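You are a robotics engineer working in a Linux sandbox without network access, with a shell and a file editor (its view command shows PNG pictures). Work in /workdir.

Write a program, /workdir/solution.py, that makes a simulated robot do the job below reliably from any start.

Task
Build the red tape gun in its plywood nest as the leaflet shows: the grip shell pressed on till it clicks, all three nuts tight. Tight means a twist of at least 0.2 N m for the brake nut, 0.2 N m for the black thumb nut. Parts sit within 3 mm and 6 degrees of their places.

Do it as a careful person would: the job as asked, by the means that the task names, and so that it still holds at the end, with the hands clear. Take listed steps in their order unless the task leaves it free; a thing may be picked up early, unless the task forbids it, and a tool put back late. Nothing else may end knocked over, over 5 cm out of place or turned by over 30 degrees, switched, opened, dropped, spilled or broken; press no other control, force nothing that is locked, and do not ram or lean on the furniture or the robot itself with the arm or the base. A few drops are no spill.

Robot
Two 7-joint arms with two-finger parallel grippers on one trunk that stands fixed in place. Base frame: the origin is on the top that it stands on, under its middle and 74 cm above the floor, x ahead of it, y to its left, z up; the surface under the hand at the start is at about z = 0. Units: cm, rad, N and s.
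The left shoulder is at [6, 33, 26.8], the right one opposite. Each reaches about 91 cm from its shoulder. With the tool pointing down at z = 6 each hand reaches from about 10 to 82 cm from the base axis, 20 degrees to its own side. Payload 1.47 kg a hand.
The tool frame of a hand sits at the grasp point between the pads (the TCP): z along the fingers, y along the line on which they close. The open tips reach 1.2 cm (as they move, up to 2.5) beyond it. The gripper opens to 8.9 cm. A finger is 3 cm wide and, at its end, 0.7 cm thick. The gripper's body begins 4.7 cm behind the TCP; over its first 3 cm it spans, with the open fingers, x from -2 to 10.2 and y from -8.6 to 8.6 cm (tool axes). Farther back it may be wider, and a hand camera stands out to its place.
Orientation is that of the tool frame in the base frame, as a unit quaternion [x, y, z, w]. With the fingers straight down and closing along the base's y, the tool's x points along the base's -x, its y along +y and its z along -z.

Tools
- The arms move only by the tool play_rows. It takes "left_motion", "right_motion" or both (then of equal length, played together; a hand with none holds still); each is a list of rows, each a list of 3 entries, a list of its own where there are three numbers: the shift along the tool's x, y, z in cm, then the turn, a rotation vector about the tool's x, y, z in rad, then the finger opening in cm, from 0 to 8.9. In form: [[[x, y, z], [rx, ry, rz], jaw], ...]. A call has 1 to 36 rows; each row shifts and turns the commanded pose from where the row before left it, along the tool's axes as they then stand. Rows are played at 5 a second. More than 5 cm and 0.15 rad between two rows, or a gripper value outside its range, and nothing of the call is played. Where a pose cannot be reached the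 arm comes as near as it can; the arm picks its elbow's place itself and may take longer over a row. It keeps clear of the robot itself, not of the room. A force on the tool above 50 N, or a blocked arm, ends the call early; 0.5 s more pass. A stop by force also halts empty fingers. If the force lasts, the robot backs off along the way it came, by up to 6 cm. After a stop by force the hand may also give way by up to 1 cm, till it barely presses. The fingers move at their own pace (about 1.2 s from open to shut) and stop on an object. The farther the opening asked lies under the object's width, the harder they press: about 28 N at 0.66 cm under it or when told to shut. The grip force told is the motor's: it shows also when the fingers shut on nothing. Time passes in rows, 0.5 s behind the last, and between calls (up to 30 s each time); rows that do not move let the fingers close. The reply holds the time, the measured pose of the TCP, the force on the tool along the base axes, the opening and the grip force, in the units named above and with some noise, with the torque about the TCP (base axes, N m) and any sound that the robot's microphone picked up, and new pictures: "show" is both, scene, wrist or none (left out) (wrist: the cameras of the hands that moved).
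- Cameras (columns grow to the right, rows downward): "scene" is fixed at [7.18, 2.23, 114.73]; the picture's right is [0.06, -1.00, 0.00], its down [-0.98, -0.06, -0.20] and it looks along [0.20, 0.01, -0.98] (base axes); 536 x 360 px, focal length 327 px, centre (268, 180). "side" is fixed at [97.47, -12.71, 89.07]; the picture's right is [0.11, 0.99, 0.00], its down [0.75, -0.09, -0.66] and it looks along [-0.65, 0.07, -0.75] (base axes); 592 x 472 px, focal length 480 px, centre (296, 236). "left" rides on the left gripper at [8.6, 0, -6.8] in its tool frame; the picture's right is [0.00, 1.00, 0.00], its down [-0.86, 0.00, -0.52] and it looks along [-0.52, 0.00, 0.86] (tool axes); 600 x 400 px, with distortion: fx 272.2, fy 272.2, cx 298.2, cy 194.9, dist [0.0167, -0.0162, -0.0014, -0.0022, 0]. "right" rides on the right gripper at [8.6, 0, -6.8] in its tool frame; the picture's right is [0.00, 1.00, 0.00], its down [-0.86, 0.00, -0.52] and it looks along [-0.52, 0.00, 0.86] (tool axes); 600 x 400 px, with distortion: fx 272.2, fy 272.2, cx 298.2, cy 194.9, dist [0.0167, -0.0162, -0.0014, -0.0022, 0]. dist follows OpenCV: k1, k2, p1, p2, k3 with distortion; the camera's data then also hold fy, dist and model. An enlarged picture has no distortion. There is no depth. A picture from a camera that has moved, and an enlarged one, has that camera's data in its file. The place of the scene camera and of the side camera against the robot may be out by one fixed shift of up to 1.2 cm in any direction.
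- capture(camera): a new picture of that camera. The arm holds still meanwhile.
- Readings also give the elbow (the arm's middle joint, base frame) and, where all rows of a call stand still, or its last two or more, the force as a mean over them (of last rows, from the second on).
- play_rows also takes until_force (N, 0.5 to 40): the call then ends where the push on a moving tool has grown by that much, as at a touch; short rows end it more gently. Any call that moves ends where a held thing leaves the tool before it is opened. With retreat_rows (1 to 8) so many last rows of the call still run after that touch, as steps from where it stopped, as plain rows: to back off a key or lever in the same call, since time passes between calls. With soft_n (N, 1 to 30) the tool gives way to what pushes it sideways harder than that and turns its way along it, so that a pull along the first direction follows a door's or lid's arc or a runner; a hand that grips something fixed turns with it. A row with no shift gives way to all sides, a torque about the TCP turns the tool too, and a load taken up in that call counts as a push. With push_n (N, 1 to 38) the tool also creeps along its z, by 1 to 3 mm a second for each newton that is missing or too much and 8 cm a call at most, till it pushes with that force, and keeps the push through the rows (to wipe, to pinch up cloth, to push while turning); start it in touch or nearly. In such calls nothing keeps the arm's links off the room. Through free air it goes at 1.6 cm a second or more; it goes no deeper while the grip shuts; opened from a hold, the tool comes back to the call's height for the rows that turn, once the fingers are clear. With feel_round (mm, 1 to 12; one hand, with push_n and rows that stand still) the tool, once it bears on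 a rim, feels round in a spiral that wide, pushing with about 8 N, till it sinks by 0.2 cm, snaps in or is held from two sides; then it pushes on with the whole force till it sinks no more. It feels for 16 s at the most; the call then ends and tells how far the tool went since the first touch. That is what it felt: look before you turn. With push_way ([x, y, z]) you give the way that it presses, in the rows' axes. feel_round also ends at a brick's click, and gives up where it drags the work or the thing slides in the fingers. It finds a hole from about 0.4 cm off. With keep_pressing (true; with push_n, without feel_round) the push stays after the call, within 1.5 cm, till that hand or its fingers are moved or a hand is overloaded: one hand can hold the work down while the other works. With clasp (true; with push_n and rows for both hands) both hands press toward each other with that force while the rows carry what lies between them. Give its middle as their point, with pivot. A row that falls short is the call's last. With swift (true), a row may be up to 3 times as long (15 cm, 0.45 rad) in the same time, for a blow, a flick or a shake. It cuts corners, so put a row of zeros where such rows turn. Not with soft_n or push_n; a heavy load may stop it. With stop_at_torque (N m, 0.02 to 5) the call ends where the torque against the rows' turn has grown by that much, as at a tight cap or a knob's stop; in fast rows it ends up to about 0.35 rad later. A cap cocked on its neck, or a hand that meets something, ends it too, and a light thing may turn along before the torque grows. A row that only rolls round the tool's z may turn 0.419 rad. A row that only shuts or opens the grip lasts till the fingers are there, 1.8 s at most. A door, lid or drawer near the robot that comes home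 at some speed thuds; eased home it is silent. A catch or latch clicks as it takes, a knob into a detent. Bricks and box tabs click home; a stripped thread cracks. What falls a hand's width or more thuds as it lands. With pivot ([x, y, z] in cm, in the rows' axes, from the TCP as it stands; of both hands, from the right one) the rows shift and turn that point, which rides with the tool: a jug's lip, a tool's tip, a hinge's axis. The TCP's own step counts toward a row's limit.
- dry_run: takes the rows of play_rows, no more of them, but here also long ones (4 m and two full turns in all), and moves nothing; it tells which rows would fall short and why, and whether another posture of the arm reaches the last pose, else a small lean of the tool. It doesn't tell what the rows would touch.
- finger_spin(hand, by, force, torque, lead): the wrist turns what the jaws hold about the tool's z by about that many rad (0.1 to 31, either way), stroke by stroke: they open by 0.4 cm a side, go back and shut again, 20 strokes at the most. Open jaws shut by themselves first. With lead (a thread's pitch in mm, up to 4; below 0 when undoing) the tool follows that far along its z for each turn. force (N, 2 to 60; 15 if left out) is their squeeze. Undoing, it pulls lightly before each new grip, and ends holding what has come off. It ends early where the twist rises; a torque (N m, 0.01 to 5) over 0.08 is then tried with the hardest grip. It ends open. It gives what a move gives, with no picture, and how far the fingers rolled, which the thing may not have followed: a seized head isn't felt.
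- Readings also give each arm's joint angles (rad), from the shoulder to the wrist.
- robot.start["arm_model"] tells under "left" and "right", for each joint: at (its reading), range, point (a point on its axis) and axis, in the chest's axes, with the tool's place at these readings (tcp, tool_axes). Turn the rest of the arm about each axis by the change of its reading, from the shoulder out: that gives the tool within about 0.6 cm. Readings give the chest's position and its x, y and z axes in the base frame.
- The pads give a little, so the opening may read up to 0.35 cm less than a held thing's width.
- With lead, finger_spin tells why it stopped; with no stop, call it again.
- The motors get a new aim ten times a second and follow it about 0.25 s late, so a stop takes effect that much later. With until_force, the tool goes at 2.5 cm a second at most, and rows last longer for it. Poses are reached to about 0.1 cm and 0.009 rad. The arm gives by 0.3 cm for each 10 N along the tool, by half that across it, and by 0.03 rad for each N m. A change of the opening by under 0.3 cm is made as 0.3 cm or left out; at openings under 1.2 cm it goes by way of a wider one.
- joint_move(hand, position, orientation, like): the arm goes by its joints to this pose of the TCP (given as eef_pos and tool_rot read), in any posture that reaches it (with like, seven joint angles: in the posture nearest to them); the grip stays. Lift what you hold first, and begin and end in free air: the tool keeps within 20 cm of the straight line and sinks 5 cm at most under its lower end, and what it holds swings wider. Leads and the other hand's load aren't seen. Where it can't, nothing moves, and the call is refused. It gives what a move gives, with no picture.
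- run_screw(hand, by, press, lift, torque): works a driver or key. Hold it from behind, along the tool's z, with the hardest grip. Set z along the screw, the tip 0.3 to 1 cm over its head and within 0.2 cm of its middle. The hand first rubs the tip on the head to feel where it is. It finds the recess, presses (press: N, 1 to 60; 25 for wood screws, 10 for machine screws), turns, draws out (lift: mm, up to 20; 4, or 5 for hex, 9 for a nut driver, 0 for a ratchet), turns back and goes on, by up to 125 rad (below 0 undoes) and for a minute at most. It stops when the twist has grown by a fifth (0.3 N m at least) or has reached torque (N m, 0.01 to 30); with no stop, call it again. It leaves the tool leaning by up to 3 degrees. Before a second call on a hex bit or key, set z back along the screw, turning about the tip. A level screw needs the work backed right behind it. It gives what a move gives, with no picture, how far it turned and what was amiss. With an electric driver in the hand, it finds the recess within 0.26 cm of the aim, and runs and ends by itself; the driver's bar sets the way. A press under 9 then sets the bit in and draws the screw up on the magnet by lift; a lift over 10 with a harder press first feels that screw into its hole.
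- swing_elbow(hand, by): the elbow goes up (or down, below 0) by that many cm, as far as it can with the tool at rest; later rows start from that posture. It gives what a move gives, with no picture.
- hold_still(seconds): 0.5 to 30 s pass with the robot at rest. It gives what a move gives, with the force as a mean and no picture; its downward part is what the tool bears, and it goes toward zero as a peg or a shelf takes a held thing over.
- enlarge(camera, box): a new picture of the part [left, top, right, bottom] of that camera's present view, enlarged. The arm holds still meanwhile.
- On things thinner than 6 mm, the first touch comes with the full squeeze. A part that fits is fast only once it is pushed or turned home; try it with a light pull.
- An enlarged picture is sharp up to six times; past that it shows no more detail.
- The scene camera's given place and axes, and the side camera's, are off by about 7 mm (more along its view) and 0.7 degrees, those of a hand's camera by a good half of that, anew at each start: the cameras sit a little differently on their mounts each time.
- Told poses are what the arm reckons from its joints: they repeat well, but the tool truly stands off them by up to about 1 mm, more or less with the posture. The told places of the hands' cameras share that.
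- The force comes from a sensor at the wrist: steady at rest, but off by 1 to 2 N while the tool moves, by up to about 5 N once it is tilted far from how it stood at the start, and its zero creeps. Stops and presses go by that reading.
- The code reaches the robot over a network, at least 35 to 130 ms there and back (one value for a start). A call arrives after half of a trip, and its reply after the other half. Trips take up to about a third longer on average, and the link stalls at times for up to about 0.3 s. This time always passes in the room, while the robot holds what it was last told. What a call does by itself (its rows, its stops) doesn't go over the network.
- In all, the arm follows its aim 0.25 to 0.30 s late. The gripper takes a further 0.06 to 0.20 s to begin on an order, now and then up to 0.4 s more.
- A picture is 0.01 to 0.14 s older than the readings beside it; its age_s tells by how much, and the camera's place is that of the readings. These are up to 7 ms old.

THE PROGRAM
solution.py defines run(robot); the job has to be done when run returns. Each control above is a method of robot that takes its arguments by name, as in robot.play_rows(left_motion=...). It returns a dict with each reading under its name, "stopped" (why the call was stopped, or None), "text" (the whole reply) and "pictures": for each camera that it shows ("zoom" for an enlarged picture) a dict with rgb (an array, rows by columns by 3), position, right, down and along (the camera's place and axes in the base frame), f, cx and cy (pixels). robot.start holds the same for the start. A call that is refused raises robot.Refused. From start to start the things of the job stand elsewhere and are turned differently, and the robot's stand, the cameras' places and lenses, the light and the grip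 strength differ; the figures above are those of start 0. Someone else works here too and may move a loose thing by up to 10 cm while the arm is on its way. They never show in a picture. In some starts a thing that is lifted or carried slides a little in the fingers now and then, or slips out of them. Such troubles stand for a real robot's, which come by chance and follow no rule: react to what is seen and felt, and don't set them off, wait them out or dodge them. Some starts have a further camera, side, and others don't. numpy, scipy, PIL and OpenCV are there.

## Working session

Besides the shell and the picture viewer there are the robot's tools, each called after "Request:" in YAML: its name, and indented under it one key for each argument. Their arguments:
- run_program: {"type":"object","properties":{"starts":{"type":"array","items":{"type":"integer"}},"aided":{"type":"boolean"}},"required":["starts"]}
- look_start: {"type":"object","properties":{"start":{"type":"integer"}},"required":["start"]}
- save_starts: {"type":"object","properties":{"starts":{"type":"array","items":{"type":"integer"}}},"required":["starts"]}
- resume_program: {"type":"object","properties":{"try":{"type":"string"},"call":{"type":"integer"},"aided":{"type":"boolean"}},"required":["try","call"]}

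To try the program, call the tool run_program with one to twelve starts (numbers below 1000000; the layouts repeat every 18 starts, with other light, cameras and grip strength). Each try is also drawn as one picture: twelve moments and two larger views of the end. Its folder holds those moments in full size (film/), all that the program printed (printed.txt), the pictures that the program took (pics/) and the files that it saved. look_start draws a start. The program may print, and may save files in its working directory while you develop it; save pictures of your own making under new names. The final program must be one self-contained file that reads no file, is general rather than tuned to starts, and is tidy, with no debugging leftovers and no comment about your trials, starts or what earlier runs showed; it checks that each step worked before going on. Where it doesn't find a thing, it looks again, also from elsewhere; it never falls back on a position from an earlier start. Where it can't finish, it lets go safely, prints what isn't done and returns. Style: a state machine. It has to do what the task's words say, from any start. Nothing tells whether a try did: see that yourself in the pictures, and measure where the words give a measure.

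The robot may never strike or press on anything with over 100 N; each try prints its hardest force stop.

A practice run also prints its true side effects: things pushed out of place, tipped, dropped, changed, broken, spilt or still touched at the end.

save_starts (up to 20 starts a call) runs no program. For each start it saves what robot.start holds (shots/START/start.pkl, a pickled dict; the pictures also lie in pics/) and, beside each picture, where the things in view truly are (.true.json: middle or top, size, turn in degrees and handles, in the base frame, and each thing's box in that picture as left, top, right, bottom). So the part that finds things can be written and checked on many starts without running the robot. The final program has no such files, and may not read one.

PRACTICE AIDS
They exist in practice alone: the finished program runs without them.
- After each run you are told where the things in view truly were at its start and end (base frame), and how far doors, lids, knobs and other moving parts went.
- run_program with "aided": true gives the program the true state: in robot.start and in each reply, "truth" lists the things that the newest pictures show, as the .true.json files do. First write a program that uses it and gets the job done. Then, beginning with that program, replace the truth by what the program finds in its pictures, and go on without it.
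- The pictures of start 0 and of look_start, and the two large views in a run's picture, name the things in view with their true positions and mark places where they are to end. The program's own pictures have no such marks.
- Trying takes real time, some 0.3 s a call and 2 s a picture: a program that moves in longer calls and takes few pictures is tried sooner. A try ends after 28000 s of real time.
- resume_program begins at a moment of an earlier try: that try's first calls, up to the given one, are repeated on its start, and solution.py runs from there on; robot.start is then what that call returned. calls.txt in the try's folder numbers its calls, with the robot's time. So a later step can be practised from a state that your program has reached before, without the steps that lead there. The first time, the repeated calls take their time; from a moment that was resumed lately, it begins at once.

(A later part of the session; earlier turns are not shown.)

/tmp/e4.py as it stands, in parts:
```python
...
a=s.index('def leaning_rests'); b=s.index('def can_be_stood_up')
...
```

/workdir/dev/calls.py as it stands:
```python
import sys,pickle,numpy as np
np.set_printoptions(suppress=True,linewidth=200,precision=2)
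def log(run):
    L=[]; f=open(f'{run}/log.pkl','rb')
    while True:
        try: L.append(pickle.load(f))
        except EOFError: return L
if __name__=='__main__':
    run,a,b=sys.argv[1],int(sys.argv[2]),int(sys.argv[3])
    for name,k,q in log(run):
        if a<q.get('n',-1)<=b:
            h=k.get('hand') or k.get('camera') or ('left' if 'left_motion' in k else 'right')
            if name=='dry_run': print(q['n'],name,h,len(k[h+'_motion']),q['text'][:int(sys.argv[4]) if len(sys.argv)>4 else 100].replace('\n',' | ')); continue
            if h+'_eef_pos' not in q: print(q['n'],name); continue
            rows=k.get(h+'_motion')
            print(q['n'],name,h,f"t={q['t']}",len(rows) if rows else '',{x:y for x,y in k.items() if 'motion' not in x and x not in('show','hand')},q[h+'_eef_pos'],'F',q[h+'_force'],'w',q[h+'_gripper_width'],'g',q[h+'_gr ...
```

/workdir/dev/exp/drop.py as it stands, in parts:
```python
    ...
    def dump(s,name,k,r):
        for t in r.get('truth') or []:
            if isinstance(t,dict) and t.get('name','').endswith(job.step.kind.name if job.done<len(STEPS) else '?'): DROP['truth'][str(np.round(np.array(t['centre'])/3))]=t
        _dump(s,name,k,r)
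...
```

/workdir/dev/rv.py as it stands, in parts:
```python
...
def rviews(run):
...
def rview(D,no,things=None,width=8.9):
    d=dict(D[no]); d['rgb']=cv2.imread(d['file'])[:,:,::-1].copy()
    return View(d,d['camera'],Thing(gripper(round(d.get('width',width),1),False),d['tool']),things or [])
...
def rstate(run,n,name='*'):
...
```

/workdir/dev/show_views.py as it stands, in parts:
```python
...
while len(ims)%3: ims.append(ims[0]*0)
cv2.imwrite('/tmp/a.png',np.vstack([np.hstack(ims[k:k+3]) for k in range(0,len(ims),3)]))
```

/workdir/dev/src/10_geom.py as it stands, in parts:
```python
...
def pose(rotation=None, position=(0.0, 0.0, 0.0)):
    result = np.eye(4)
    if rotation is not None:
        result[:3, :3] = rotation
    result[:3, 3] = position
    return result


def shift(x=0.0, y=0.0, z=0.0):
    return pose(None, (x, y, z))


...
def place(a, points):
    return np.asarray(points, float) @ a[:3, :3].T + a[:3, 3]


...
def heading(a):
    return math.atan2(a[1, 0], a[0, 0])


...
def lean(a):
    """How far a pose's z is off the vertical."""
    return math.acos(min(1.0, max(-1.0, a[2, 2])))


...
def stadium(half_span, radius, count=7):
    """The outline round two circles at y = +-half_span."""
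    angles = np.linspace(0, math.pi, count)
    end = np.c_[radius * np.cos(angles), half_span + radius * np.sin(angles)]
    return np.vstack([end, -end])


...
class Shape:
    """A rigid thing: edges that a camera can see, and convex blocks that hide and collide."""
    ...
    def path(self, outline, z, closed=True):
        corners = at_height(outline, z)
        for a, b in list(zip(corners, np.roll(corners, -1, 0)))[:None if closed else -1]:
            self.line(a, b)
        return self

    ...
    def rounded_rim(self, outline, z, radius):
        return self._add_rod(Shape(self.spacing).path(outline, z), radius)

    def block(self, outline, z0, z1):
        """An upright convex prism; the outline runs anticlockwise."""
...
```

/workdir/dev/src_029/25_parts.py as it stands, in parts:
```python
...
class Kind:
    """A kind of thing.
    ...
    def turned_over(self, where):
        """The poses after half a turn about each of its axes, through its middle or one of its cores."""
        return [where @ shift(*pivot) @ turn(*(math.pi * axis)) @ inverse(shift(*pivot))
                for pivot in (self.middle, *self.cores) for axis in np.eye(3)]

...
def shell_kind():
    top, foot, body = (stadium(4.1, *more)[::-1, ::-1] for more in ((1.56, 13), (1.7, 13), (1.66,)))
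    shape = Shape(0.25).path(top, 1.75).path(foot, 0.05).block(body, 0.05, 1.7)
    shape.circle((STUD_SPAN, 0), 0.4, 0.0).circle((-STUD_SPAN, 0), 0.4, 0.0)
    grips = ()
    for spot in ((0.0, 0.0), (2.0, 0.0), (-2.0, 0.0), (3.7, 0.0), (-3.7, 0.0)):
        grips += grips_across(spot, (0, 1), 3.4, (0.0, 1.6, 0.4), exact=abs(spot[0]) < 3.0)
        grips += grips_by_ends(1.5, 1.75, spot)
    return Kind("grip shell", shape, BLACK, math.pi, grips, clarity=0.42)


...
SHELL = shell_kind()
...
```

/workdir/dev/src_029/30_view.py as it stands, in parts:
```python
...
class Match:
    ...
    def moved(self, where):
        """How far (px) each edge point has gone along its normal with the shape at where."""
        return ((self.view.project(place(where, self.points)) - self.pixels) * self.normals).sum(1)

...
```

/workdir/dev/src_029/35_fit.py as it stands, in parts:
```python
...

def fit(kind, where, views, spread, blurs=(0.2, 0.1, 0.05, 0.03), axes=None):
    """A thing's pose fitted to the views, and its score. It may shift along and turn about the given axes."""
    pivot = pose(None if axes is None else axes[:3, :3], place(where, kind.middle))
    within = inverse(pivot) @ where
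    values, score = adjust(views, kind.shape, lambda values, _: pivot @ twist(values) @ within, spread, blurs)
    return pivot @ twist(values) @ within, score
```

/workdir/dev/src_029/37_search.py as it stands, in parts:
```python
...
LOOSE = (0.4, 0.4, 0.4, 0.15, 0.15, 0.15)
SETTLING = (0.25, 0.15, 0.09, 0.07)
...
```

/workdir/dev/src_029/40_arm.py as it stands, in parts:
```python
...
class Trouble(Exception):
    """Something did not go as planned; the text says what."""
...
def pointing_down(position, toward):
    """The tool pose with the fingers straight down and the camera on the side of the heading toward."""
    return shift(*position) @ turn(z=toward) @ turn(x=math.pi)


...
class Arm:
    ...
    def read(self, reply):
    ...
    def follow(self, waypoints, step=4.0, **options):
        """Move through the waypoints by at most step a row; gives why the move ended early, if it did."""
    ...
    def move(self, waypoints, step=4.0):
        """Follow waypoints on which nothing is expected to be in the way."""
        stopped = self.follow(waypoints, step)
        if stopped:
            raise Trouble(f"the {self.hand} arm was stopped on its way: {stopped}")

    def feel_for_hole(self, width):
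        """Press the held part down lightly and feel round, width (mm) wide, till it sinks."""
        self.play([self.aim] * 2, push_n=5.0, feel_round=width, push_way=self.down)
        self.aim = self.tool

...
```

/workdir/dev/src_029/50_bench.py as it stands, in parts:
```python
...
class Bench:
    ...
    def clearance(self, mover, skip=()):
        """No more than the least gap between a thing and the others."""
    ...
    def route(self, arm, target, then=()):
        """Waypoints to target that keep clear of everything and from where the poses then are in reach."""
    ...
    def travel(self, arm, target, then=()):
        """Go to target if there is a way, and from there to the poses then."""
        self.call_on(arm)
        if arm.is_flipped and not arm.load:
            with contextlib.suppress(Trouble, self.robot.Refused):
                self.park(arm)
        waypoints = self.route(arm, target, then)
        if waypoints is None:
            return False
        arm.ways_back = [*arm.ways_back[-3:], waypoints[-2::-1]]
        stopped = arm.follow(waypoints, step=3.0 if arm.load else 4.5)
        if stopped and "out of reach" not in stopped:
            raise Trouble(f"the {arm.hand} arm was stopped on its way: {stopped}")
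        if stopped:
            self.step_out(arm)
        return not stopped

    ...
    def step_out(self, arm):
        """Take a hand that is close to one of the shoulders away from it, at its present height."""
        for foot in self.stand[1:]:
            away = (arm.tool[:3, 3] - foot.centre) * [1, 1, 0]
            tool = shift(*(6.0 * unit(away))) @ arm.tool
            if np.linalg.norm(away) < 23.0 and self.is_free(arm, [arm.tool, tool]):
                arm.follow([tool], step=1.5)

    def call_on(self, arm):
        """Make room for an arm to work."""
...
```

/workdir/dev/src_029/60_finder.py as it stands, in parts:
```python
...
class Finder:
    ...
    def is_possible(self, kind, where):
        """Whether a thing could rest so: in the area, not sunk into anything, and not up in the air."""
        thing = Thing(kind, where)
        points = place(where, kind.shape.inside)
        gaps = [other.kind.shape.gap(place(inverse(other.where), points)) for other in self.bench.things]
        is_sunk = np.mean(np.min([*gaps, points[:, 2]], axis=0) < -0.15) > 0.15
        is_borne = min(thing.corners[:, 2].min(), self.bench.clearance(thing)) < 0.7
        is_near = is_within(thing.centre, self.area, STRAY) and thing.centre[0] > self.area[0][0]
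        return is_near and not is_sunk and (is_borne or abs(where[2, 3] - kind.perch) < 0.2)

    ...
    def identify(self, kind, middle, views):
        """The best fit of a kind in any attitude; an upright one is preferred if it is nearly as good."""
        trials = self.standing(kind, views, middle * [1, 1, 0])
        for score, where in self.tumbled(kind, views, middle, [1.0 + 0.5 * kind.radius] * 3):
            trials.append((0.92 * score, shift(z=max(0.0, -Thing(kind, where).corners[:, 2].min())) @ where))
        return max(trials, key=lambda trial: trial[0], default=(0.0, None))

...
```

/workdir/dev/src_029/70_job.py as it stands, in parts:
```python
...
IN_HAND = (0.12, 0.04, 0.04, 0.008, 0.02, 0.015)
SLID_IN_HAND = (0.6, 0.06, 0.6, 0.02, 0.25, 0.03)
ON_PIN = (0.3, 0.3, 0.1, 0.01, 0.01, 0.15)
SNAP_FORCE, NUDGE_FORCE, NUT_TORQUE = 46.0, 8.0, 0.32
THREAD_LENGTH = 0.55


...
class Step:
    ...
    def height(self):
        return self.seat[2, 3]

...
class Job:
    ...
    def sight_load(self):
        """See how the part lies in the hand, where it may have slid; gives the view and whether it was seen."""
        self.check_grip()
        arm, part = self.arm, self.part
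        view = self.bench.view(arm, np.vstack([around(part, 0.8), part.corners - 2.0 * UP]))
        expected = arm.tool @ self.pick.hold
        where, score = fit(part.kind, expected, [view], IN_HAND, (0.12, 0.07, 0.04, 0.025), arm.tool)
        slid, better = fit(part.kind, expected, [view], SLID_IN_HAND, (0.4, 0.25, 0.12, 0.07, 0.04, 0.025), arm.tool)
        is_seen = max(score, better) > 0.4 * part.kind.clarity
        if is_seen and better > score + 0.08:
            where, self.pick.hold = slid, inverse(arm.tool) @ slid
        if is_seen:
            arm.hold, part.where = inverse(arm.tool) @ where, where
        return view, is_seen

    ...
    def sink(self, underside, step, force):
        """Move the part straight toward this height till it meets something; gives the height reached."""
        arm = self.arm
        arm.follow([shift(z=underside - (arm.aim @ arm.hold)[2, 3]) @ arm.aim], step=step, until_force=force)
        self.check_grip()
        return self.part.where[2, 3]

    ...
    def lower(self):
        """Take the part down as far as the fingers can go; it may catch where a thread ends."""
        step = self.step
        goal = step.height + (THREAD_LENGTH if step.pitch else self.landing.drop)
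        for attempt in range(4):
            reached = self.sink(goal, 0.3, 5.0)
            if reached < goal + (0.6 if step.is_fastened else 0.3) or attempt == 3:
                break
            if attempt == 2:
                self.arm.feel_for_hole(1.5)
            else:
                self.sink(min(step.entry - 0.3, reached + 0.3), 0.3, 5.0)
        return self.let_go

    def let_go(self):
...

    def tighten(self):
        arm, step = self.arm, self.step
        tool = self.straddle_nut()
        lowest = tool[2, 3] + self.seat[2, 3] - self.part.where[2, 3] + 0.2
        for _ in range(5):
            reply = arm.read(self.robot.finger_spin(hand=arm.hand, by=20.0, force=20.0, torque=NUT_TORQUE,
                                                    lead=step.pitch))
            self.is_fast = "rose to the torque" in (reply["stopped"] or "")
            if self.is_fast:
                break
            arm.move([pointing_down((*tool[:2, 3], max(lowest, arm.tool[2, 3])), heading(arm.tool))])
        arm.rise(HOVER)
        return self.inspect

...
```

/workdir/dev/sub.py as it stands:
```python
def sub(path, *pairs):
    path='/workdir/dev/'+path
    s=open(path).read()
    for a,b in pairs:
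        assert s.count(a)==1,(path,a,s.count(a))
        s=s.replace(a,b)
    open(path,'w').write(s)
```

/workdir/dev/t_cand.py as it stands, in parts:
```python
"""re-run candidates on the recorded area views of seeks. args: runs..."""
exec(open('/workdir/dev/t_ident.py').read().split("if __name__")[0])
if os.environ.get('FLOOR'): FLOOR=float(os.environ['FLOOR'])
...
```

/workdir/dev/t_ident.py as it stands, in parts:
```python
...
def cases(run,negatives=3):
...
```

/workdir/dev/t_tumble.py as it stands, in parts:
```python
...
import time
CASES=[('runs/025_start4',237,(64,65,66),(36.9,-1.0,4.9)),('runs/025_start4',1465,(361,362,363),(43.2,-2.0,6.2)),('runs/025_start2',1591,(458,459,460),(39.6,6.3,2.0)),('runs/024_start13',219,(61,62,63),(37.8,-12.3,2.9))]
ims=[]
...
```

```bash
cd /workdir; grep -v "^   mv\|^   fit" runs/030_start18/out.txt | cut -c1-190; cat /tmp/t_shell.txt
```

```text
[766 t=1668.4 cpu=2] finish 
== nut 7
grip t=1676.1 head=60.1 nut=-35.0 T=[-0.01, -0.06, 0.04] F=[0.1, -0.3, 0.2] w=2.58 g=27.5  
+0.08 t=1676.9 head=56.3 nut=-36.0 T=[0.01, 0.04, 0.3] F=[-0.2, 0.1, 0.1] w=2.62 g=27.8  
hold t=1677.9 head=55.9 nut=-37.0 T=[0.13, 0.11, 0.17] F=[-0.7, -0.4, 0.9] w=2.62 g=27.9  
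hold t=1679.0 head=55.9 nut=-37.0 T=[0.17, 0.14, 0.14] F=[-0.8, -0.2, 0.8] w=2.62 g=27.9  
hold t=1680.0 head=55.9 nut=-37.0 T=[0.05, 0.1, 0.22] F=[-0.6, 0.2, 0.9] w=2.62 g=27.7  
hold t=1681.5 head=55.9 nut=-37.0 T=[0.19, 0.21, 0.18] F=[-0.6, 0.1, 1.0] w=2.62 g=27.4  
hold t=1684.1 head=55.8 nut=-37.0 T=[0.06, 0.06, 0.08] F=[-0.2, 0.0, 0.3] w=2.62 g=27.9  
hold t=1688.6 head=55.8 nut=-37.0 T=[0.1, 0.09, 0.09] F=[-0.1, -0.2, 0.4] w=2.62 g=28.0  
hold t=1697.2 head=55.8 nut=-36.0 T=[0.12, 0.05, 0.07] F=[-0.1, 0.2, 0.4] w=2.62 g=27.6  
regrip t=1700.8 head=55.3 nut=-36.0 T=[-0.04, -0.01, 0.02] F=[0.2, 0.2, 0.4] w=2.62 g=28.2  
stop 0.15 t=1701.7 head=54.9 nut=-36.0 T=[-0.09, -0.1, -0.05] F=[0.1, 1.1, 0.1] w=2.62 g=27.7 stopped in row 3 (right hand): the torque grew by the amount 
regrip t=1705.6 head=55.5 nut=-36.0 T=[-0.05, -0.13, 0.0] F=[0.3, -0.3, -0.1] w=2.62 g=27.7  
stop 0.2 t=1706.6 head=54.4 nut=-36.0 T=[0.14, 0.13, -0.04] F=[0.1, 0.7, 0.5] w=2.62 g=28.0 stopped in row 3 (right hand): the torque grew by the amount 
regrip t=1710.2 head=54.5 nut=-36.0 T=[-0.02, -0.01, 0.08] F=[-0.2, -0.2, 0.1] w=2.62 g=28.0  
stop 0.25 t=1711.3 head=53.2 nut=-36.0 T=[0.17, 0.12, -0.02] F=[0.0, 1.1, -0.1] w=2.62 g=28.1 stopped in row 3 (right hand): the torque grew by the amount 
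regrip t=1714.8 head=53.4 nut=-36.0 T=[-0.12, -0.08, 0.1] F=[-0.3, 0.3, 0.2] w=2.62 g=28.3  
stop 0.3 t=1719.4 head=37.6 nut=-37.0 T=[0.11, 0.07, 0.01] F=[-0.2, -0.1, 0.4] w=2.55 g=28.5 stopped in row 15 (right hand): the torque grew by the amoun 
regrip t=1723.4 head=37.7 nut=-37.0 T=[0.05, 0.02, 0.03] F=[0.1, -0.5, 0.1] w=2.55 g=27.9  
stop 0.35 t=1724.5 head=36.6 nut=-37.0 T=[-0.01, 0.0, 0.0] F=[0.4, 0.3, -0.2] w=2.55 g=28.1 stopped in row 3 (right hand): the torque grew by the amount 
regrip t=1728.3 head=36.6 nut=-37.0 T=[-0.03, -0.04, 0.05] F=[-0.1, -0.2, 0.2] w=2.55 g=28.0  
stop 0.4 t=1729.5 head=35.4 nut=-37.0 T=[0.16, 0.05, -0.07] F=[0.8, 0.9, 0.3] w=2.55 g=28.6 stopped in row 4 (right hand): the torque grew by the amount 
regrip t=1733.3 head=35.5 nut=-37.0 T=[0.01, 0.06, 0.11] F=[-0.1, 0.3, 0.3] w=2.55 g=27.8  
stop 0.5 t=1738.7 head=12.5 nut=-40.0 T=[0.01, -0.01, 0.23] F=[0.8, -2.8, 0.8] w=2.58 g=27.7  
== nut 8
before t=1747.4 head=29.7 nut=166.0 T=[-0.01, 0.03, 0.02] F=[0.2, 0.0, 0.0] w=3.8 g=0.2  
   spin 0.017 [ 39.68 -21.33   9.6 ] the twist at the wrist rose to the torque asked for
spin 0.32 t=1759.8 head=24.3 nut=160.0 T=[0.02, 0.05, 0.02] F=[0.3, -0.2, -0.2] w=3.88 g=0.0 the twist at the wrist rose to the torque asked for 
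   spin 0.017 [ 39.59 -21.37   9.58] the twist at the wrist rose to the torque asked for
spin 0.4 t=1772.4 head=17.2 nut=156.0 T=[0.06, 0.06, 0.02] F=[0.4, -0.5, 0.1] w=3.88 g=0.2 the twist at the wrist rose to the torque asked for 
   spin 3.002 [ 39.67 -21.41   9.5 ] the twist at the wrist rose to the torque asked for
spin 0.5 t=1801.5 head=7.3 nut=153.0 T=[0.04, 0.05, 0.01] F=[0.3, -0.3, 0.0] w=3.91 g=0.1 the twist at the wrist rose to the torque asked for 
   spin 2.845 [ 39.82 -21.48   9.36] it turns too hard, or the strokes slip, at about 0.54 N m
spin 0.6 t=1830.6 head=6.7 nut=151.0 T=[0.04, 0.09, 0.02] F=[0.6, -0.3, 0.2] w=3.99 g=0.0 it turns too hard, or the strokes slip, at about 0.54 N m 
   spin 3.107 [ 39.72 -21.49   9.17] it turns too hard, or the strokes slip, at about 0.52 N m
spin 0.8 t=1860.2 head=-30.7 nut=136.0 T=[0.03, 0.09, 0.02] F=[0.6, -0.2, 0.3] w=3.95 g=0.0 it turns too hard, or the strokes slip, at about 0.52 N m 
== nut 14
before t=1869.3 head=59.9 nut=-49.0 T=[0.05, 0.04, 0.02] F=[0.3, -0.4, 0.1] w=3.95 g=0.0  
   spin 0.017 [ 31.42 -17.81  10.18] the twist at the wrist rose to the torque asked for
spin 0.32 t=1881.5 head=52.5 nut=-51.0 T=[0.05, 0.05, 0.03] F=[0.3, -0.3, -0.1] w=3.88 g=0.0 the twist at the wrist rose to the torque asked for 
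   spin 4.363 [ 31.52 -17.7   10.08] the twist at the wrist rose to the torque asked for
spin 0.4 t=1921.0 head=-43.1 nut=-56.0 T=[0.06, 0.12, 0.02] F=[0.7, -0.4, 0.0] w=3.88 g=0.1 the twist at the wrist rose to the torque asked for 
   spin 6.004 [ 31.47 -17.72  10.01] 
spin 0.5 t=1954.2 head=-25.7 nut=-62.0 T=[0.07, 0.04, 0.02] F=[0.3, -0.4, -0.1] w=3.91 g=0.1  
   spin 3.386 [ 31.53 -17.76   9.96] it turns too hard, or the strokes slip, at about 0.52 N m
spin 0.6 t=1985.3 head=-65.1 nut=-64.0 T=[0.09, 0.06, 0.04] F=[0.5, -0.6, 0.1] w=3.91 g=0.0 it turns too hard, or the strokes slip, at about 0.52 N m 
   spin 6.004 [ 31.41 -17.65   9.72] 
spin 0.8 t=2017.2 head=-48.4 nut=-67.0 T=[-0.03, 0.07, 0.03] F=[0.6, 0.1, 0.1] w=3.95 g=0.0  
20
[0.29 0.3  0.28 0.43 0.33 0.44 0.28 0.49 0.28 0.48 0.29 0.4  0.34 0.26 0.37 0.27 0.39 0.26 0.45 0.36]
old 0.3496711392727367
[0.28 0.32 0.43 0.55 0.39 0.51 0.3  0.52 0.24 0.23 0.45 0.51 0.36 0.39 0.47 0.36 0.43 0.39 0.37 0.4 ]
[4.1  1.7  0.4  1.8  0.7  0.   1.72 0.85] 0.39430008387727244
0.1 [4.15 1.7  0.4  1.8  1.3  0.   1.72 0.85] 0.45144525283248943
0.05 [4.15 1.7  0.4  1.75 1.2  0.   1.72 0.75] 0.459527791341226
0.05 [4.15 1.7  0.4  1.75 1.2  0.   1.72 0.75] 0.459527791341226
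0.025 [4.162 1.7   0.4   1.75  1.25  0.    1.72  0.75 ] 0.4604990115274944
[0.39 0.4  0.4  0.63 0.45 0.52 0.35 0.62 0.34 0.46 0.44 0.65 0.43 0.36 0.56 0.4  0.58 0.44 0.36 0.45]
```

```bash
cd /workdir
cat > dev/t_shell2.py <<'EOF'
src=open('/workdir/dev/t_shell.py').read().split('def kind(p)')[0]; exec(src)
def kind(span,r,rho,top,paths):
    st=lambda rr,c=13: stadium(span,rr,c)[::-1,::-1]
    s=Shape(0.25).rounded_rim(st(r-rho),top-rho,rho)
    for rr,z in paths: s.path(st(rr),z)
    s.block(st(r-0.04,7),0.05,top-rho).block(st(r-rho,7),top-rho,top-0.04)
    return Kind('s',s)
for tag,k in [('old',SHELL)]+[(p,kind(*p)) for p in ((4.15,1.7,.4,1.78,((1.7,0),(1.7,.75))),(4.15,1.7,.4,1.78,((1.7,0),)),(4.15,1.7,.4,1.78,((1.7,0),(1.7,.75),(1.7,1.25))),(4.15,1.7,.4,1.8,((1.7,0),(1.7,.85))),(4.15,1.7,.5,1.8,((1.7,0),(1.7,.8))),(4.125,1.7,.4,1.8,((1.7,-.1),(1.7,.8))),(4.2,1.7,.4,1.75,((1.7,0),(1.7,.8))))]:
    S=[];Dd=[];Dt=[]
    for name,w,views in cases:
        w2,s=fit(k,w,views,(0.2,0.2,0.01,0.002,0.002,0.03),(0.15,0.08,0.05,0.03)); S.append(s)
        if name=='align':
            T=views[0].hand.where
            w3,s=fit(k,w,views,SLID_IN_HAND,(0.4, 0.25, 0.12, 0.07, 0.04, 0.025),T); Dd.append((place(w3,k.middle)-place(w,k.middle))@T[:3,:3]); Dt.append((place(w2,k.middle)-place(w,k.middle))@T[:3,:3])
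    print(tag,'score %.3f min %.2f'%(np.mean(S),min(S)),'loose',np.mean(Dd,0).round(2),np.std(Dd,0).round(2),'tight',np.mean(Dt,0).round(2),np.std(Dt,0).round(2))
EOF
python dev/t_shell2.py; cat dev/t_ident.py | head -40
```

```text
20
old score 0.350 min 0.26 loose [ 0.2   0.01 -0.23] [0.08 0.02 0.11] tight [-0.01  0.02 -0.  ] [0.04 0.04 0.  ]
(4.15, 1.7, 0.4, 1.78, ((1.7, 0), (1.7, 0.75))) score 0.445 min 0.28 loose [-0.08  0.01  0.02] [0.1  0.03 0.09] tight [-0.05  0.01 -0.  ] [0.05 0.03 0.  ]
(4.15, 1.7, 0.4, 1.78, ((1.7, 0),)) score 0.488 min 0.29 loose [-0.07  0.01  0.05] [0.09 0.03 0.07] tight [-0.04  0.01 -0.  ] [0.06 0.03 0.  ]
(4.15, 1.7, 0.4, 1.78, ((1.7, 0), (1.7, 0.75), (1.7, 1.25))) score 0.418 min 0.27 loose [-0.05  0.01 -0.02] [0.1  0.03 0.07] tight [-0.04  0.01 -0.  ] [0.06 0.03 0.  ]
(4.15, 1.7, 0.4, 1.8, ((1.7, 0), (1.7, 0.85))) score 0.446 min 0.27 loose [-0.07  0.01  0.04] [0.1  0.03 0.08] tight [-0.05  0.01 -0.  ] [0.05 0.02 0.  ]
(4.15, 1.7, 0.5, 1.8, ((1.7, 0), (1.7, 0.8))) score 0.430 min 0.24 loose [-0.04  0.01 -0.04] [0.1  0.03 0.08] tight [-0.05  0.01 -0.  ] [0.06 0.04 0.  ]
(4.125, 1.7, 0.4, 1.8, ((1.7, -0.1), (1.7, 0.8))) score 0.454 min 0.28 loose [-0.07  0.01  0.04] [0.1  0.03 0.09] tight [-0.05  0.01 -0.  ] [0.05 0.02 0.  ]
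(4.2, 1.7, 0.4, 1.75, ((1.7, 0), (1.7, 0.8))) score 0.435 min 0.26 loose [-0.1   0.01 -0.  ] [0.1  0.03 0.08] tight [-0.09  0.01 -0.  ] [0.05 0.03 0.  ]
"""re-run identify on recorded confirm views. args: runs..."""
exec(open('/workdir/dev/rv.py').read())
import re,time
from calls import log as rlog
KINDS={k.name:k for k in SEARCH_ORDER[::-1]}
def episodes(run):
    states=[]; out=[]
    for l in open(run+'/out.txt'):
        m=re.match(r'\[(\d+) t=\S+ cpu=\d+\] (\w+)',l)
        if m: states.append((int(m[1]),m[2]))
        m=re.match(r'\s+confirm (.+?) \[(.+?)\] (\S+) (.*) v(\d+) ',l)
        if m: out.append((len(states)-1,m[1],np.array(m[2].split(),float),float(m[3]),int(m[5])))
    return states,out
def truths(L,a,b):
    T={}
    for name,k,q in L:
        if a<=q.get('n',-1)<=b:
            for t in q.get('truth') or []:
                if isinstance(t,dict) and 'centre' in t: T[t['name'],tuple(np.round(np.array(t['centre'])/1.5))]=t
    return list(T.values())
def cases(run,negatives=3):
    states,eps=episodes(run); D=rviews(run); L=rlog(run); seen=set(); neg=0
    for si,name,middle,old,v in eps:
        n,st=states[si]; n2=states[si+1][0] if si+1<len(states) else 99999
        T=[t for t in truths(L,n,n2) if t['name']==name or t['name'].endswith(name)]
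        t=min(T,key=lambda t:np.linalg.norm(t['centre'][:2]-middle[:2]),default=None)
        if t and np.linalg.norm(t['centre'][:2]-middle[:2])>3.0: t=None
        key=(name,tuple(np.round(np.array(t['centre'] if t else middle)/2)))
        if key in seen or (t and t['tilt']<3 and st=='take_stock' and not ALL): continue
        seen.add(key)
        if not t:
            neg+=1
            if neg>negatives: continue
        if st=='take_stock':
            j=rstate(run,*next(s for s in states[si:] if s[1]=='choose_part')); 
            P=[p for p in j.finder.loose if p.kind.name==name]; part=min(P,key=lambda p:np.linalg.norm(p.centre-middle),default=None)
        else: j=rstate(run,n,st); part=j.part
        kind=part.kind if part else KINDS[name]
        if part: j.bench.things.remove(part)
        views=[rview(D,i,j.bench.things) for i in range(v-2,v+1)]
```

```bash
cd /workdir; sed -n 40,70p dev/t_ident.py | cut -c1-260; cat dev/lib.py | head -12; cd dev; PYTHONPATH=. python - <<'EOF'
from sub import sub
sub('src/25_parts.py',
 ('''    top, foot, body = (stadium(4.1, *more)[::-1, ::-1] for more in ((1.56, 13), (1.7, 13), (1.66,)))
    shape = Shape(0.25).path(top, 1.75).path(foot, 0.05).block(body, 0.05, 1.7)
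''','''    rim, foot, body, crown = (stadium(4.125, *more)[::-1, ::-1] for more in ((1.3, 13), (1.7, 13), (1.66,), (1.3,)))
    shape = Shape(0.25).rounded_rim(rim, 1.4, 0.4).path(foot, 0.0).block(body, 0.03, 1.4).block(crown, 1.4, 1.76)
'''))
sub('src/35_fit.py',
 ('''def fit(kind, where, views, spread, blurs=(0.2, 0.1, 0.05, 0.03), axes=None):
    """A thing's pose fitted to the views, and its score. It may shift along and turn about the given axes."""
    pivot = pose(None if axes is None else axes[:3, :3], place(where, kind.middle))
''','''def fit(kind, where, views, spread, blurs, axes=None):
    """A thing's pose fitted to the views, and its score. It shifts along and turns about axes, or else its middle."""
    pivot = shift(*place(where, kind.middle)) if axes is None else axes
'''))
sub('src/60_finder.py',
 ("self.bench.clearance(thing)) < 0.7","self.bench.clearance(thing, (self.leaflet,))) < 0.7"))
sub('src/50_bench.py',
 ('''        waypoints = self.route(arm, target, then)
        if waypoints is None:
            return False
        arm.ways_back''','''        waypoints = self.route(arm, target, then) or self.step_out(arm) and self.route(arm, target, then)
        if not waypoints:
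            return False
        arm.ways_back'''),
 ('''away from it, at its present height."""''','''away from it, on the level; gives whether it moved."""'''),
 ('''                arm.follow([tool], step=1.5)

''','''                return not arm.follow([tool], step=1.5)
        return False

'''))
sub('src/70_job.py',
 ("SLID_IN_HAND = (0.6, 0.06, 0.6, 0.02, 0.25, 0.03)","SLID_IN_HAND = (0.04, 0.04, 0.6, 0.02, 0.25, 0.03)"),
 ("SNAP_FORCE, NUDGE_FORCE, NUT_TORQUE = 46.0, 8.0, 0.32\n","SNAP_FORCE, NUDGE_FORCE = 46.0, 8.0\nSNUG_TORQUE, FULL_TORQUE = 0.32, 0.45\n"),
 ('''        """See how the part lies in the hand, where it may have slid; gives the view and whether it was seen."""''',
  '''        """See how the part lies in the hand, where it may have slid down or swung.

        Gives the view, and whether the part was seen.
        """'''),
 ('''        where, score = fit(part.kind, expected, [view], IN_HAND, (0.12, 0.07, 0.04, 0.025), arm.tool)
        slid, better = fit(part.kind, expected, [view], SLID_IN_HAND, (0.4, 0.25, 0.12, 0.07, 0.04, 0.025), arm.tool)
''','''        pads = pointing_down((expected @ self.pick.grip.axes)[:3, 3], heading(arm.tool))
        where, score = fit(part.kind, expected, [view], IN_HAND, (0.12, 0.07, 0.04, 0.025), pads)
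        slid, better = fit(part.kind, expected, [view], SLID_IN_HAND, (0.4, 0.25, 0.12, 0.07, 0.04, 0.025), pads)
'''),
 ('''            if reached < goal + (0.6 if step.is_fastened else 0.3) or attempt == 3:
                break
            if attempt == 2:
                self.arm.feel_for_hole(1.5)
            else:
                self.sink(min(step.entry - 0.3, reached + 0.3), 0.3, 5.0)
        return self.let_go
''','''            if reached < goal + (0.6 if step.is_fastened else 0.3):
                return self.let_go
            if attempt < 2:
                self.sink(min(step.entry - 0.3, reached + 0.3), 0.3, 5.0)
            elif attempt == 2:
                self.arm.feel_for_hole(1.5 if reached < step.entry - SAFELY_ON else 4.0)
        if reached > step.entry - SAFELY_ON:
            raise Trouble(f"the {step.kind.name} does not go down")
        return self.let_go
'''),
 ("THREAD_LENGTH = 0.55\n","THREAD_LENGTH, SAFELY_ON = 0.55, 0.8\n"),
 ('''    def tighten(self):
        arm, step = self.arm, self.step
''','''    def spin_nut(self, by, force, torque):
        """Turn the nut on; gives whether the twist has reached the torque."""
        reply = self.robot.finger_spin(hand=self.arm.hand, by=by, force=force, torque=torque, lead=self.step.pitch)
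        return "rose to the torque" in (self.arm.read(reply)["stopped"] or "")

    def tighten(self):
        """Run the nut down till it is snug, then give it a last stroke with a hard grip."""
        arm = self.arm
'''),
 ('''            reply = arm.read(self.robot.finger_spin(hand=arm.hand, by=20.0, force=20.0, torque=NUT_TORQUE,
                                                    lead=step.pitch))
            self.is_fast = "rose to the torque" in (reply["stopped"] or "")
            if self.is_fast:
                break
            arm.move([pointing_down((*tool[:2, 3], max(lowest, arm.tool[2, 3])), heading(arm.tool))])
''','''            self.is_fast = self.spin_nut(20.0, 20.0, SNUG_TORQUE)
            arm.move([pointing_down((*tool[:2, 3], max(lowest, arm.tool[2, 3])), heading(arm.tool))])
            if self.is_fast:
                self.spin_nut(3.0, 50.0, FULL_TORQUE)
                break
'''))
EOF
awk 'length>120 {print FILENAME": "FNR}' src/*.py; grep -n "[ (]fit(" src/*.py | grep -v "def fit" | wc -l
```

```text
        views=[rview(D,i,j.bench.things) for i in range(v-2,v+1)]
        views=[w for w in views if w.contains(w.project(middle),100)]
        yield j,kind,middle,views,t,old,v
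ALL=False
if __name__=='__main__':
  for run in sys.argv[1:]:
    for j,kind,middle,views,t,old,v in cases(run):
        t0=time.time(); s,w=j.finder.identify(kind,middle,views)
        err=None if w is None or not t else np.linalg.norm(place(w,kind.middle)-t['centre'])
        print(run[5:],f'v{v}',len(views),kind.name,'TRUE' if t else 'none',t and (t['centre'],t['tilt']),f'old {old} new {s:.2f} rel {s/kind.clarity:.2f}',w is not None and (place(w,kind.middle).round(1).tolist(),round(math.degrees(lean(w)))),f'err {err:.2f}' 
import sys,glob; sys.path.insert(0,'/workdir/dev')
for _f in sorted(glob.glob('/workdir/dev/src/*.py')): exec(compile(open(_f).read(),_f,'exec'))
from pio import *
from mont import mont
def toolpose(r,h): return pose(Rotation.from_quat(r[h+'_tool_rot']).as_matrix(),r[h+'_eef_pos'])
def canvas(view,up=1):
    im=np.clip(255*(view.rgb/255)**0.75,0,255).astype(np.uint8)[:,:,::-1].copy()
    return cv2.resize(im,None,fx=up,fy=up) if up!=1 else im
def draw(view,shape,where,up=1,im=None,col=(0,255,0)):
    if im is None: im=canvas(view,up)
    _,px,_,_=view.visible_edges(shape,where)
    for u,v in (px+0.5)*up-0.5: cv2.circle(im,(int(round(u*16)),int(round(v*16))),12,col,-1,cv2.LINE_AA,4)
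9
```

```bash
cd /workdir; cat > dev/t_hand.py <<'EOF'
"""in-hand fits against the truth"""
exec(open('/workdir/dev/rv.py').read())
from calls import log as rlog
E={}
for run in sys.argv[1:]:
  D=rviews(run); L={q['n']:q for _,k,q in rlog(run) if 'n' in q}
  for f in sorted(glob.glob(run+'/st_*_align.pkl')):
    n=int(f.split('st_')[1][:4]); j=rstate(run,n,'align'); ids=[d['no'] for d in D if d['state']==n][:1]
    if not ids or n not in L: continue
    arm,part=j.arm,j.part; view=rview(D,ids[0],j.bench.things)
    T=[t for t in L[n].get('truth') or [] if part.kind.name in t['name'] and np.linalg.norm(t['centre']-part.centre)<2]
    if not T: continue
    expected=arm.tool@j.pick.hold
    pads = pointing_down((expected @ j.pick.grip.axes)[:3, 3], heading(arm.tool))
    where, score = fit(part.kind, expected, [view], IN_HAND, (0.12, 0.07, 0.04, 0.025), pads)
    slid, better = fit(part.kind, expected, [view], SLID_IN_HAND, (0.4, 0.25, 0.12, 0.07, 0.04, 0.025), pads)
    acc=better>score+0.08; w=slid if acc else where
    err=lambda w:(place(w,part.kind.middle)-T[0]['centre'])@arm.tool[:3,:3]
    E.setdefault(part.kind.name,[]).append(np.r_[err(expected),err(w),max(score,better)/part.kind.clarity])
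    if acc or max(score,better)<0.55*part.kind.clarity: print(run[5:],n,part.kind.name,f'{score:.2f} {better:.2f}',acc,err(where).round(2),err(slid).round(2),f'tilt {T[0]["tilt"]} {math.degrees(lean(where)):.0f} {math.degrees(lean(slid)):.0f}')
for k,e in E.items(): e=np.array(e); print(k.ljust(16),len(e),'mean',e.mean(0).round(2),'sd',e.std(0).round(2)[:6],'maxx',np.abs(e[:,[0,3]]-np.median(e[:,[0,3]],0)).max(0).round(2))
EOF
(python dev/t_hand.py runs/023_* runs/024_* runs/028_* runs/029_* > /tmp/h.txt 2>&1 &) ; sed 's/for j,kind,middle,views,t,old,v in cases(run):/for j,kind,middle,views,t,old,v in cases(run):\n        if kind is not SHELL: continue/' dev/t_ident.py > /tmp/t_ident_shell.py; timeout 550 python /tmp/t_ident_shell.py runs/024_start13 runs/025_* runs/026_* runs/028_* runs/029_start44 2>&1 | sed 's/grip shell//' | cut -c1-150; cat /tmp/h.txt | cut -c1-170
```

```text
024_start13 v66 3  none None old 0.0 new 0.19 rel 0.44 ([50.3, -27.7, 3.5], 79)  7s
024_start13 v69 3  none None old 0.0 new 0.43 rel 1.02 ([57.0, -23.1, 4.7], 107)  5s
024_start13 v90 3  none None old 0.0 new 0.26 rel 0.61 ([11.8, -43.9, 4.0], 42)  6s
025_start10 v60 3  TRUE ([21.0, -54.7, 0.9], 0) old 0.74 new 0.69 rel 1.65 ([21.0, -54.7, 1.0], 3) err 0.07 6s
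025_start10 v68 3  TRUE ([20.8, -55.7, 0.9], 0) old 0.0 new 0.71 rel 1.70 ([20.8, -55.6, 0.9], 0) err 0.09 6s
025_start10 v71 3  none None old 0.0 new 0.47 rel 1.13 ([22.8, -56.2, 0.9], 0)  5s
025_start10 v92 3  none None old 0.0 new 0.21 rel 0.49 ([9.5, 42.6, 5.6], 65)  6s
025_start10 v95 3  none None old 0.0 new 0.19 rel 0.46 ([10.8, 41.7, 4.5], 76)  7s
025_start2 v91 3  TRUE ([36.4, -2.8, 2.2], 179) old 0.73 new 0.61 rel 1.45 ([36.4, -2.8, 2.2], 178) err 0.06 8s
025_start2 v100 3  TRUE ([58.4, -42.4, 0.9], 180) old 0.78 new 0.66 rel 1.58 ([58.4, -42.4, 0.9], 179) err 0.05 7s
025_start2 v110 3  TRUE ([55.4, -37.5, 0.9], 0) old 0.62 new 0.64 rel 1.51 ([55.4, -37.5, 0.9], 2) err 0.07 7s
025_start2 v118 3  TRUE ([34.6, -24.4, 1.7], 10) old 0.66 new 0.61 rel 1.44 ([34.6, -24.3, 1.8], 15) err 0.15 7s
025_start4 v69 3  none None old 0.0 new 0.23 rel 0.56 ([18.5, -10.7, 5.2], 85)  7s
025_start4 v72 3  TRUE ([36.9, -1.0, 4.9], 73) old 0.0 new 0.71 rel 1.70 ([36.9, -1.0, 4.9], 73) err 0.06 9s
025_start5 v69 3  TRUE ([57.3, -57.1, 0.9], 0) old 0.71 new 0.72 rel 1.71 ([57.3, -57.1, 0.9], 0) err 0.03 7s
026_start0 v42 3  TRUE ([34.8, -37.7, 0.9], 0) old 0.63 new 0.60 rel 1.44 ([34.9, -37.7, 1.0], 3) err 0.11 7s
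026_start0 v50 3  TRUE ([38.9, -5.2, 2.3], 180) old 0.67 new 0.62 rel 1.49 ([39.0, -5.1, 2.3], 180) err 0.09 9s
026_start11 v66 3  none None old 0.72 new 0.71 rel 1.70 ([53.5, -30.2, 0.9], 180)  7s
026_start11 v76 3  TRUE ([52.3, -35.1, 0.9], 0) old 0.8 new 0.71 rel 1.69 ([52.3, -35.1, 0.9], 0) err 0.04 7s
026_start11 v84 3  TRUE ([52.4, -21.2, 0.9], 0) old 0.68 new 0.66 rel 1.58 ([52.4, -21.2, 1.0], 5) err 0.10 7s
026_start11 v92 3  TRUE ([48.9, -5.0, 0.9], 0) old 0.62 new 0.63 rel 1.50 ([48.9, -5.0, 0.9], 0) err 0.02 8s
026_start12 v120 3  TRUE ([24.7, -16.9, 0.9], 0) old 0.69 new 0.67 rel 1.59 ([24.6, -16.9, 0.9], 0) err 0.09 7s
026_start12 v128 3  TRUE ([24.0, -8.1, 1.7], 90) old 0.6 new 0.59 rel 1.41 ([23.9, -8.1, 1.7], 90) err 0.08 7s
026_start15 v57 3  TRUE ([37.9, -32.9, 2.0], 13) old 0.65 new 0.66 rel 1.57 ([38.0, -32.9, 2.0], 13) err 0.14 8s
026_start15 v65 3  TRUE ([32.7, -10.2, 3.7], 0) old 0.67 new 0.69 rel 1.64 ([32.8, -10.1, 3.7], 2) err 0.10 9s
026_start15 v73 3  TRUE ([29.2, -10.5, 2.3], 0) old 0.64 new 0.62 rel 1.47 ([29.3, -10.4, 2.3], 0) err 0.14 9s
028_start20 v60 3  TRUE ([21.5, 10.5, 0.9], 0) old 0.61 new 0.64 rel 1.52 ([21.6, 10.5, 0.9], 0) err 0.05 8s
028_start22 v69 3  TRUE ([41.2, -40.2, 0.9], 180) old 0.67 new 0.61 rel 1.46 ([41.1, -40.1, 0.9], 180) err 0.11 7s
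028_start22 v78 3  TRUE ([54.8, -36.1, 0.9], 0) old 0.57 new 0.64 rel 1.52 ([54.8, -36.0, 0.8], 0) err 0.12 7s
028_start23 v72 3  TRUE ([61.9, -48.5, 0.9], 0) old 0.64 new 0.61 rel 1.46 ([62.0, -48.4, 0.9], 0) err 0.12 7s
028_start26 v54 3  TRUE ([24.7, 39.8, 3.0], 153) old 0.62 new 0.64 rel 1.53 ([24.6, 39.7, 3.1], 27) err 0.19 8s
029_start44 v45 3  TRUE ([34.5, 4.1, 1.7], 90) old 0.67 new 0.73 rel 1.74 ([34.5, 4.0, 1.7], 90) err 0.07 7s
029_start44 v54 3  TRUE ([53.6, 17.9, 1.7], 90) old 0.64 new 0.58 rel 1.38 ([53.5, 17.9, 1.7], 90) err 0.10 7s
029_start44 v63 3  TRUE ([37.1, -0.6, 1.7], 90) old 0.7 new 0.71 rel 1.68 ([37.0, -0.6, 1.7], 90) err 0.09 8s
029_start44 v72 3  TRUE ([52.0, 17.0, 1.7], 90) old 0.63 new 0.68 rel 1.61 ([52.0, 17.0, 1.7], 90) err 0.05 8s
029_start44 v81 3  TRUE ([39.7, -0.7, 0.9], 0) old 0.69 new 0.73 rel 1.73 ([39.7, -0.7, 0.9], 3) err 0.07 8s
029_start44 v89 3  TRUE ([47.0, 20.4, 0.9], 0) old 0.66 new 0.74 rel 1.77 ([47.0, 20.3, 1.0], 2) err 0.10 8s
023_start6 235 grip shell 0.43 0.52 True [-0.04  0.1  -0.02] [-0.06  0.11  0.09] tilt 1 0 1
024_start14 187 grip shell 0.38 0.49 True [-0.   -0.08 -0.03] [-0.07 -0.08  0.1 ] tilt 3 1 1
028_start26 425 tape wiper 0.35 0.44 True [-0.22  0.11  0.01] [-0.09  0.1  -0.03] tilt 3 1 3
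028_start26 2245 tape roll 0.14 0.57 True [ 0.04  0.13 -0.55] [ 0.05  0.11 -0.04] tilt 0 1 0
028_start26 2863 brake spring 0.39 0.48 True [ 0.03  0.05 -0.06] [-0.04  0.05  0.11] tilt 3 0 1
029_start18 227 grip shell 0.42 0.50 True [-0.1   0.15 -0.07] [-0.12  0.14  0.05] tilt 3 1 0
029_start28 205 grip shell 0.23 0.22 False [ 0.2   0.05 -0.32] [ 0.25  0.02 -0.2 ] tilt 2 0 2
029_start44 421 tape wiper 0.37 0.64 True [ 0.04 -0.04 -0.29] [-0.01 -0.03  0.02] tilt 2 0 2
grip shell       19 mean [ 0.    0.01 -0.06 -0.02  0.02 -0.03  1.04] sd [0.11 0.05 0.12 0.09 0.05 0.12] maxx [0.29 0.24]
tape wiper       14 mean [ 0.02 -0.04  0.01  0.01 -0.03  0.03  0.85] sd [0.07 0.12 0.1  0.05 0.11 0.06] maxx [0.16 0.1 ]
tape guide       12 mean [-0.01 -0.04  0.05 -0.01 -0.04  0.04  1.  ] sd [0.05 0.1  0.05 0.06 0.12 0.05] maxx [0.1  0.12]
rubber roller    13 mean [-0.01  0.02  0.03 -0.02  0.01  0.05  1.01] sd [0.05 0.05 0.05 0.05 0.07 0.05] maxx [0.14 0.11]
spacer sleeve    26 mean [-0.01  0.01  0.01 -0.01  0.01  0.02  0.96] sd [0.06 0.04 0.06 0.06 0.05 0.06] maxx [0.13 0.14]
side plate       13 mean [-0.03  0.02  0.06 -0.04  0.    0.08  0.95] sd [0.06 0.07 0.06 0.07 0.05 0.05] maxx [0.18 0.18]
black thumb nut  27 mean [-0.01 -0.    0.01 -0.03 -0.    0.03  0.91] sd [0.06 0.05 0.05 0.06 0.07 0.05] maxx [0.19 0.17]
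brake pad        13 mean [-0.03  0.    0.03 -0.03  0.01  0.03  1.04] sd [0.05 0.04 0.07 0.05 0.07 0.05] maxx [0.11 0.11]
tape hub         25 mean [-0.02  0.02  0.01 -0.    0.05  0.01  0.9 ] sd [0.05 0.04 0.09 0.05 0.06 0.07] maxx [0.13 0.13]
tape roll        20 mean [-0.    0.03 -0.03 -0.01  0.02  0.01  0.97] sd [0.05 0.06 0.15 0.06 0.07 0.04] maxx [0.12 0.13]
brake spring     15 mean [0.05 0.01 0.01 0.01 0.02 0.03 0.77] sd [0.1  0.04 0.06 0.11 0.07 0.06] maxx [0.33 0.39]
brass washer     12 mean [-0.01  0.01  0.02 -0.03  0.02  0.02  1.09] sd [0.06 0.02 0.04 0.05 0.05 0.04] maxx [0.14 0.14]
brake nut        12 mean [-0.01  0.01  0.   -0.02  0.02  0.03  0.98] sd [0.06 0.04 0.04 0.06 0.06 0.04] maxx [0.12 0.11]
```

```bash
cd /workdir; sed -i 's/if acc or max(score,better)<0.55\*part.kind.clarity:/if abs(err(w)[0])>0.17:/' dev/t_hand.py; (python dev/t_hand.py runs/023_* runs/024_* runs/028_* runs/029_* | head -12 | grep start > /tmp/h.txt 2>&1 &); python - <<'EOF'
exec(open('/workdir/dev/t_ident.py').read().replace("if __name__=='__main__':","if 0:"))
import pickle
C=[]
for run in ['runs/028_start26','runs/028_start22','runs/026_start0','runs/025_start2','runs/026_start11','runs/026_start15','runs/029_start44','runs/028_start20']:
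    for j,kind,middle,views,t,old,v in cases(run):
        if kind is SHELL and (t or old>0.6) and (t is None or t['tilt']>100 or len([c for c in C if c[0]==run])==0):
            s,w=j.finder.identify(kind,middle,views); tilt=t['tilt'] if t else 180
            if abs(math.degrees(lean(w))-tilt)>60: w=kind.turned_over(w)[0]
            s1=fit(kind,w,views,LOOSE,SETTLING); s2=fit(kind,kind.turned_over(w)[0],views,LOOSE,SETTLING)
            print(run,v,tilt,'right %.2f flipped %.2f'%(s1[1],s2[1])); C.append((run,v,s1[0],len(views),tilt,views))
pickle.dump([(r,v,w,n,t) for r,v,w,n,t,_ in C],open('/tmp/shellcases.pkl','wb'))
ims=[]
for c in [C[0]]+[c for c in C[1:] if c[4]>100][:1]:
    row=[]
    for v in c[5][:3]:
        im=np.clip(255*(v.rgb/np.percentile(v.rgb,85))**0.55,0,255).astype(np.uint8)[:,:,::-1]; row.append(im)
    ims.append(np.hstack(row+[np.zeros_like(row[0])]*(3-len(row))))
cv2.imwrite('/tmp/a.png',np.vstack([i[:396,:1800] for i in ims]))
EOF
cat /tmp/h.txt
```

```text
runs/028_start26 54 153 right 0.65 flipped 0.70
runs/028_start22 69 180 right 0.67 flipped 0.62
runs/026_start0 42 0 right 0.63 flipped 0.52
runs/026_start0 50 180 right 0.68 flipped 0.60
runs/025_start2 91 179 right 0.66 flipped 0.60
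runs/025_start2 100 180 right 0.72 flipped 0.65
runs/026_start11 66 180 right 0.78 flipped 0.71
runs/026_start15 57 13 right 0.71 flipped 0.63
runs/029_start44 45 90 right 0.79 flipped 0.60
runs/028_start20 60 0 right 0.66 flipped 0.53
024_start7 633 brake spring 0.38 0.36 False [ 0.38  0.   -0.06] [ 0.38  0.   -0.01] tilt 8 0 3
029_start18 165 grip shell 0.45 0.46 False [-0.19  0.05  0.03] [-0.19  0.05  0.03] tilt 0 0 1
029_start18 432 side plate 0.53 0.54 False [-0.21  0.08  0.01] [-0.21  0.08  0.01] tilt 0 0 0
029_start28 205 grip shell 0.23 0.22 False [ 0.2   0.05 -0.32] [ 0.25  0.02 -0.2 ] tilt 2 0 2
029_start29 442 black thumb nut 0.56 0.56 False [-0.2  -0.05  0.16] [-0.19 -0.05  0.16] tilt 0 1 2
```

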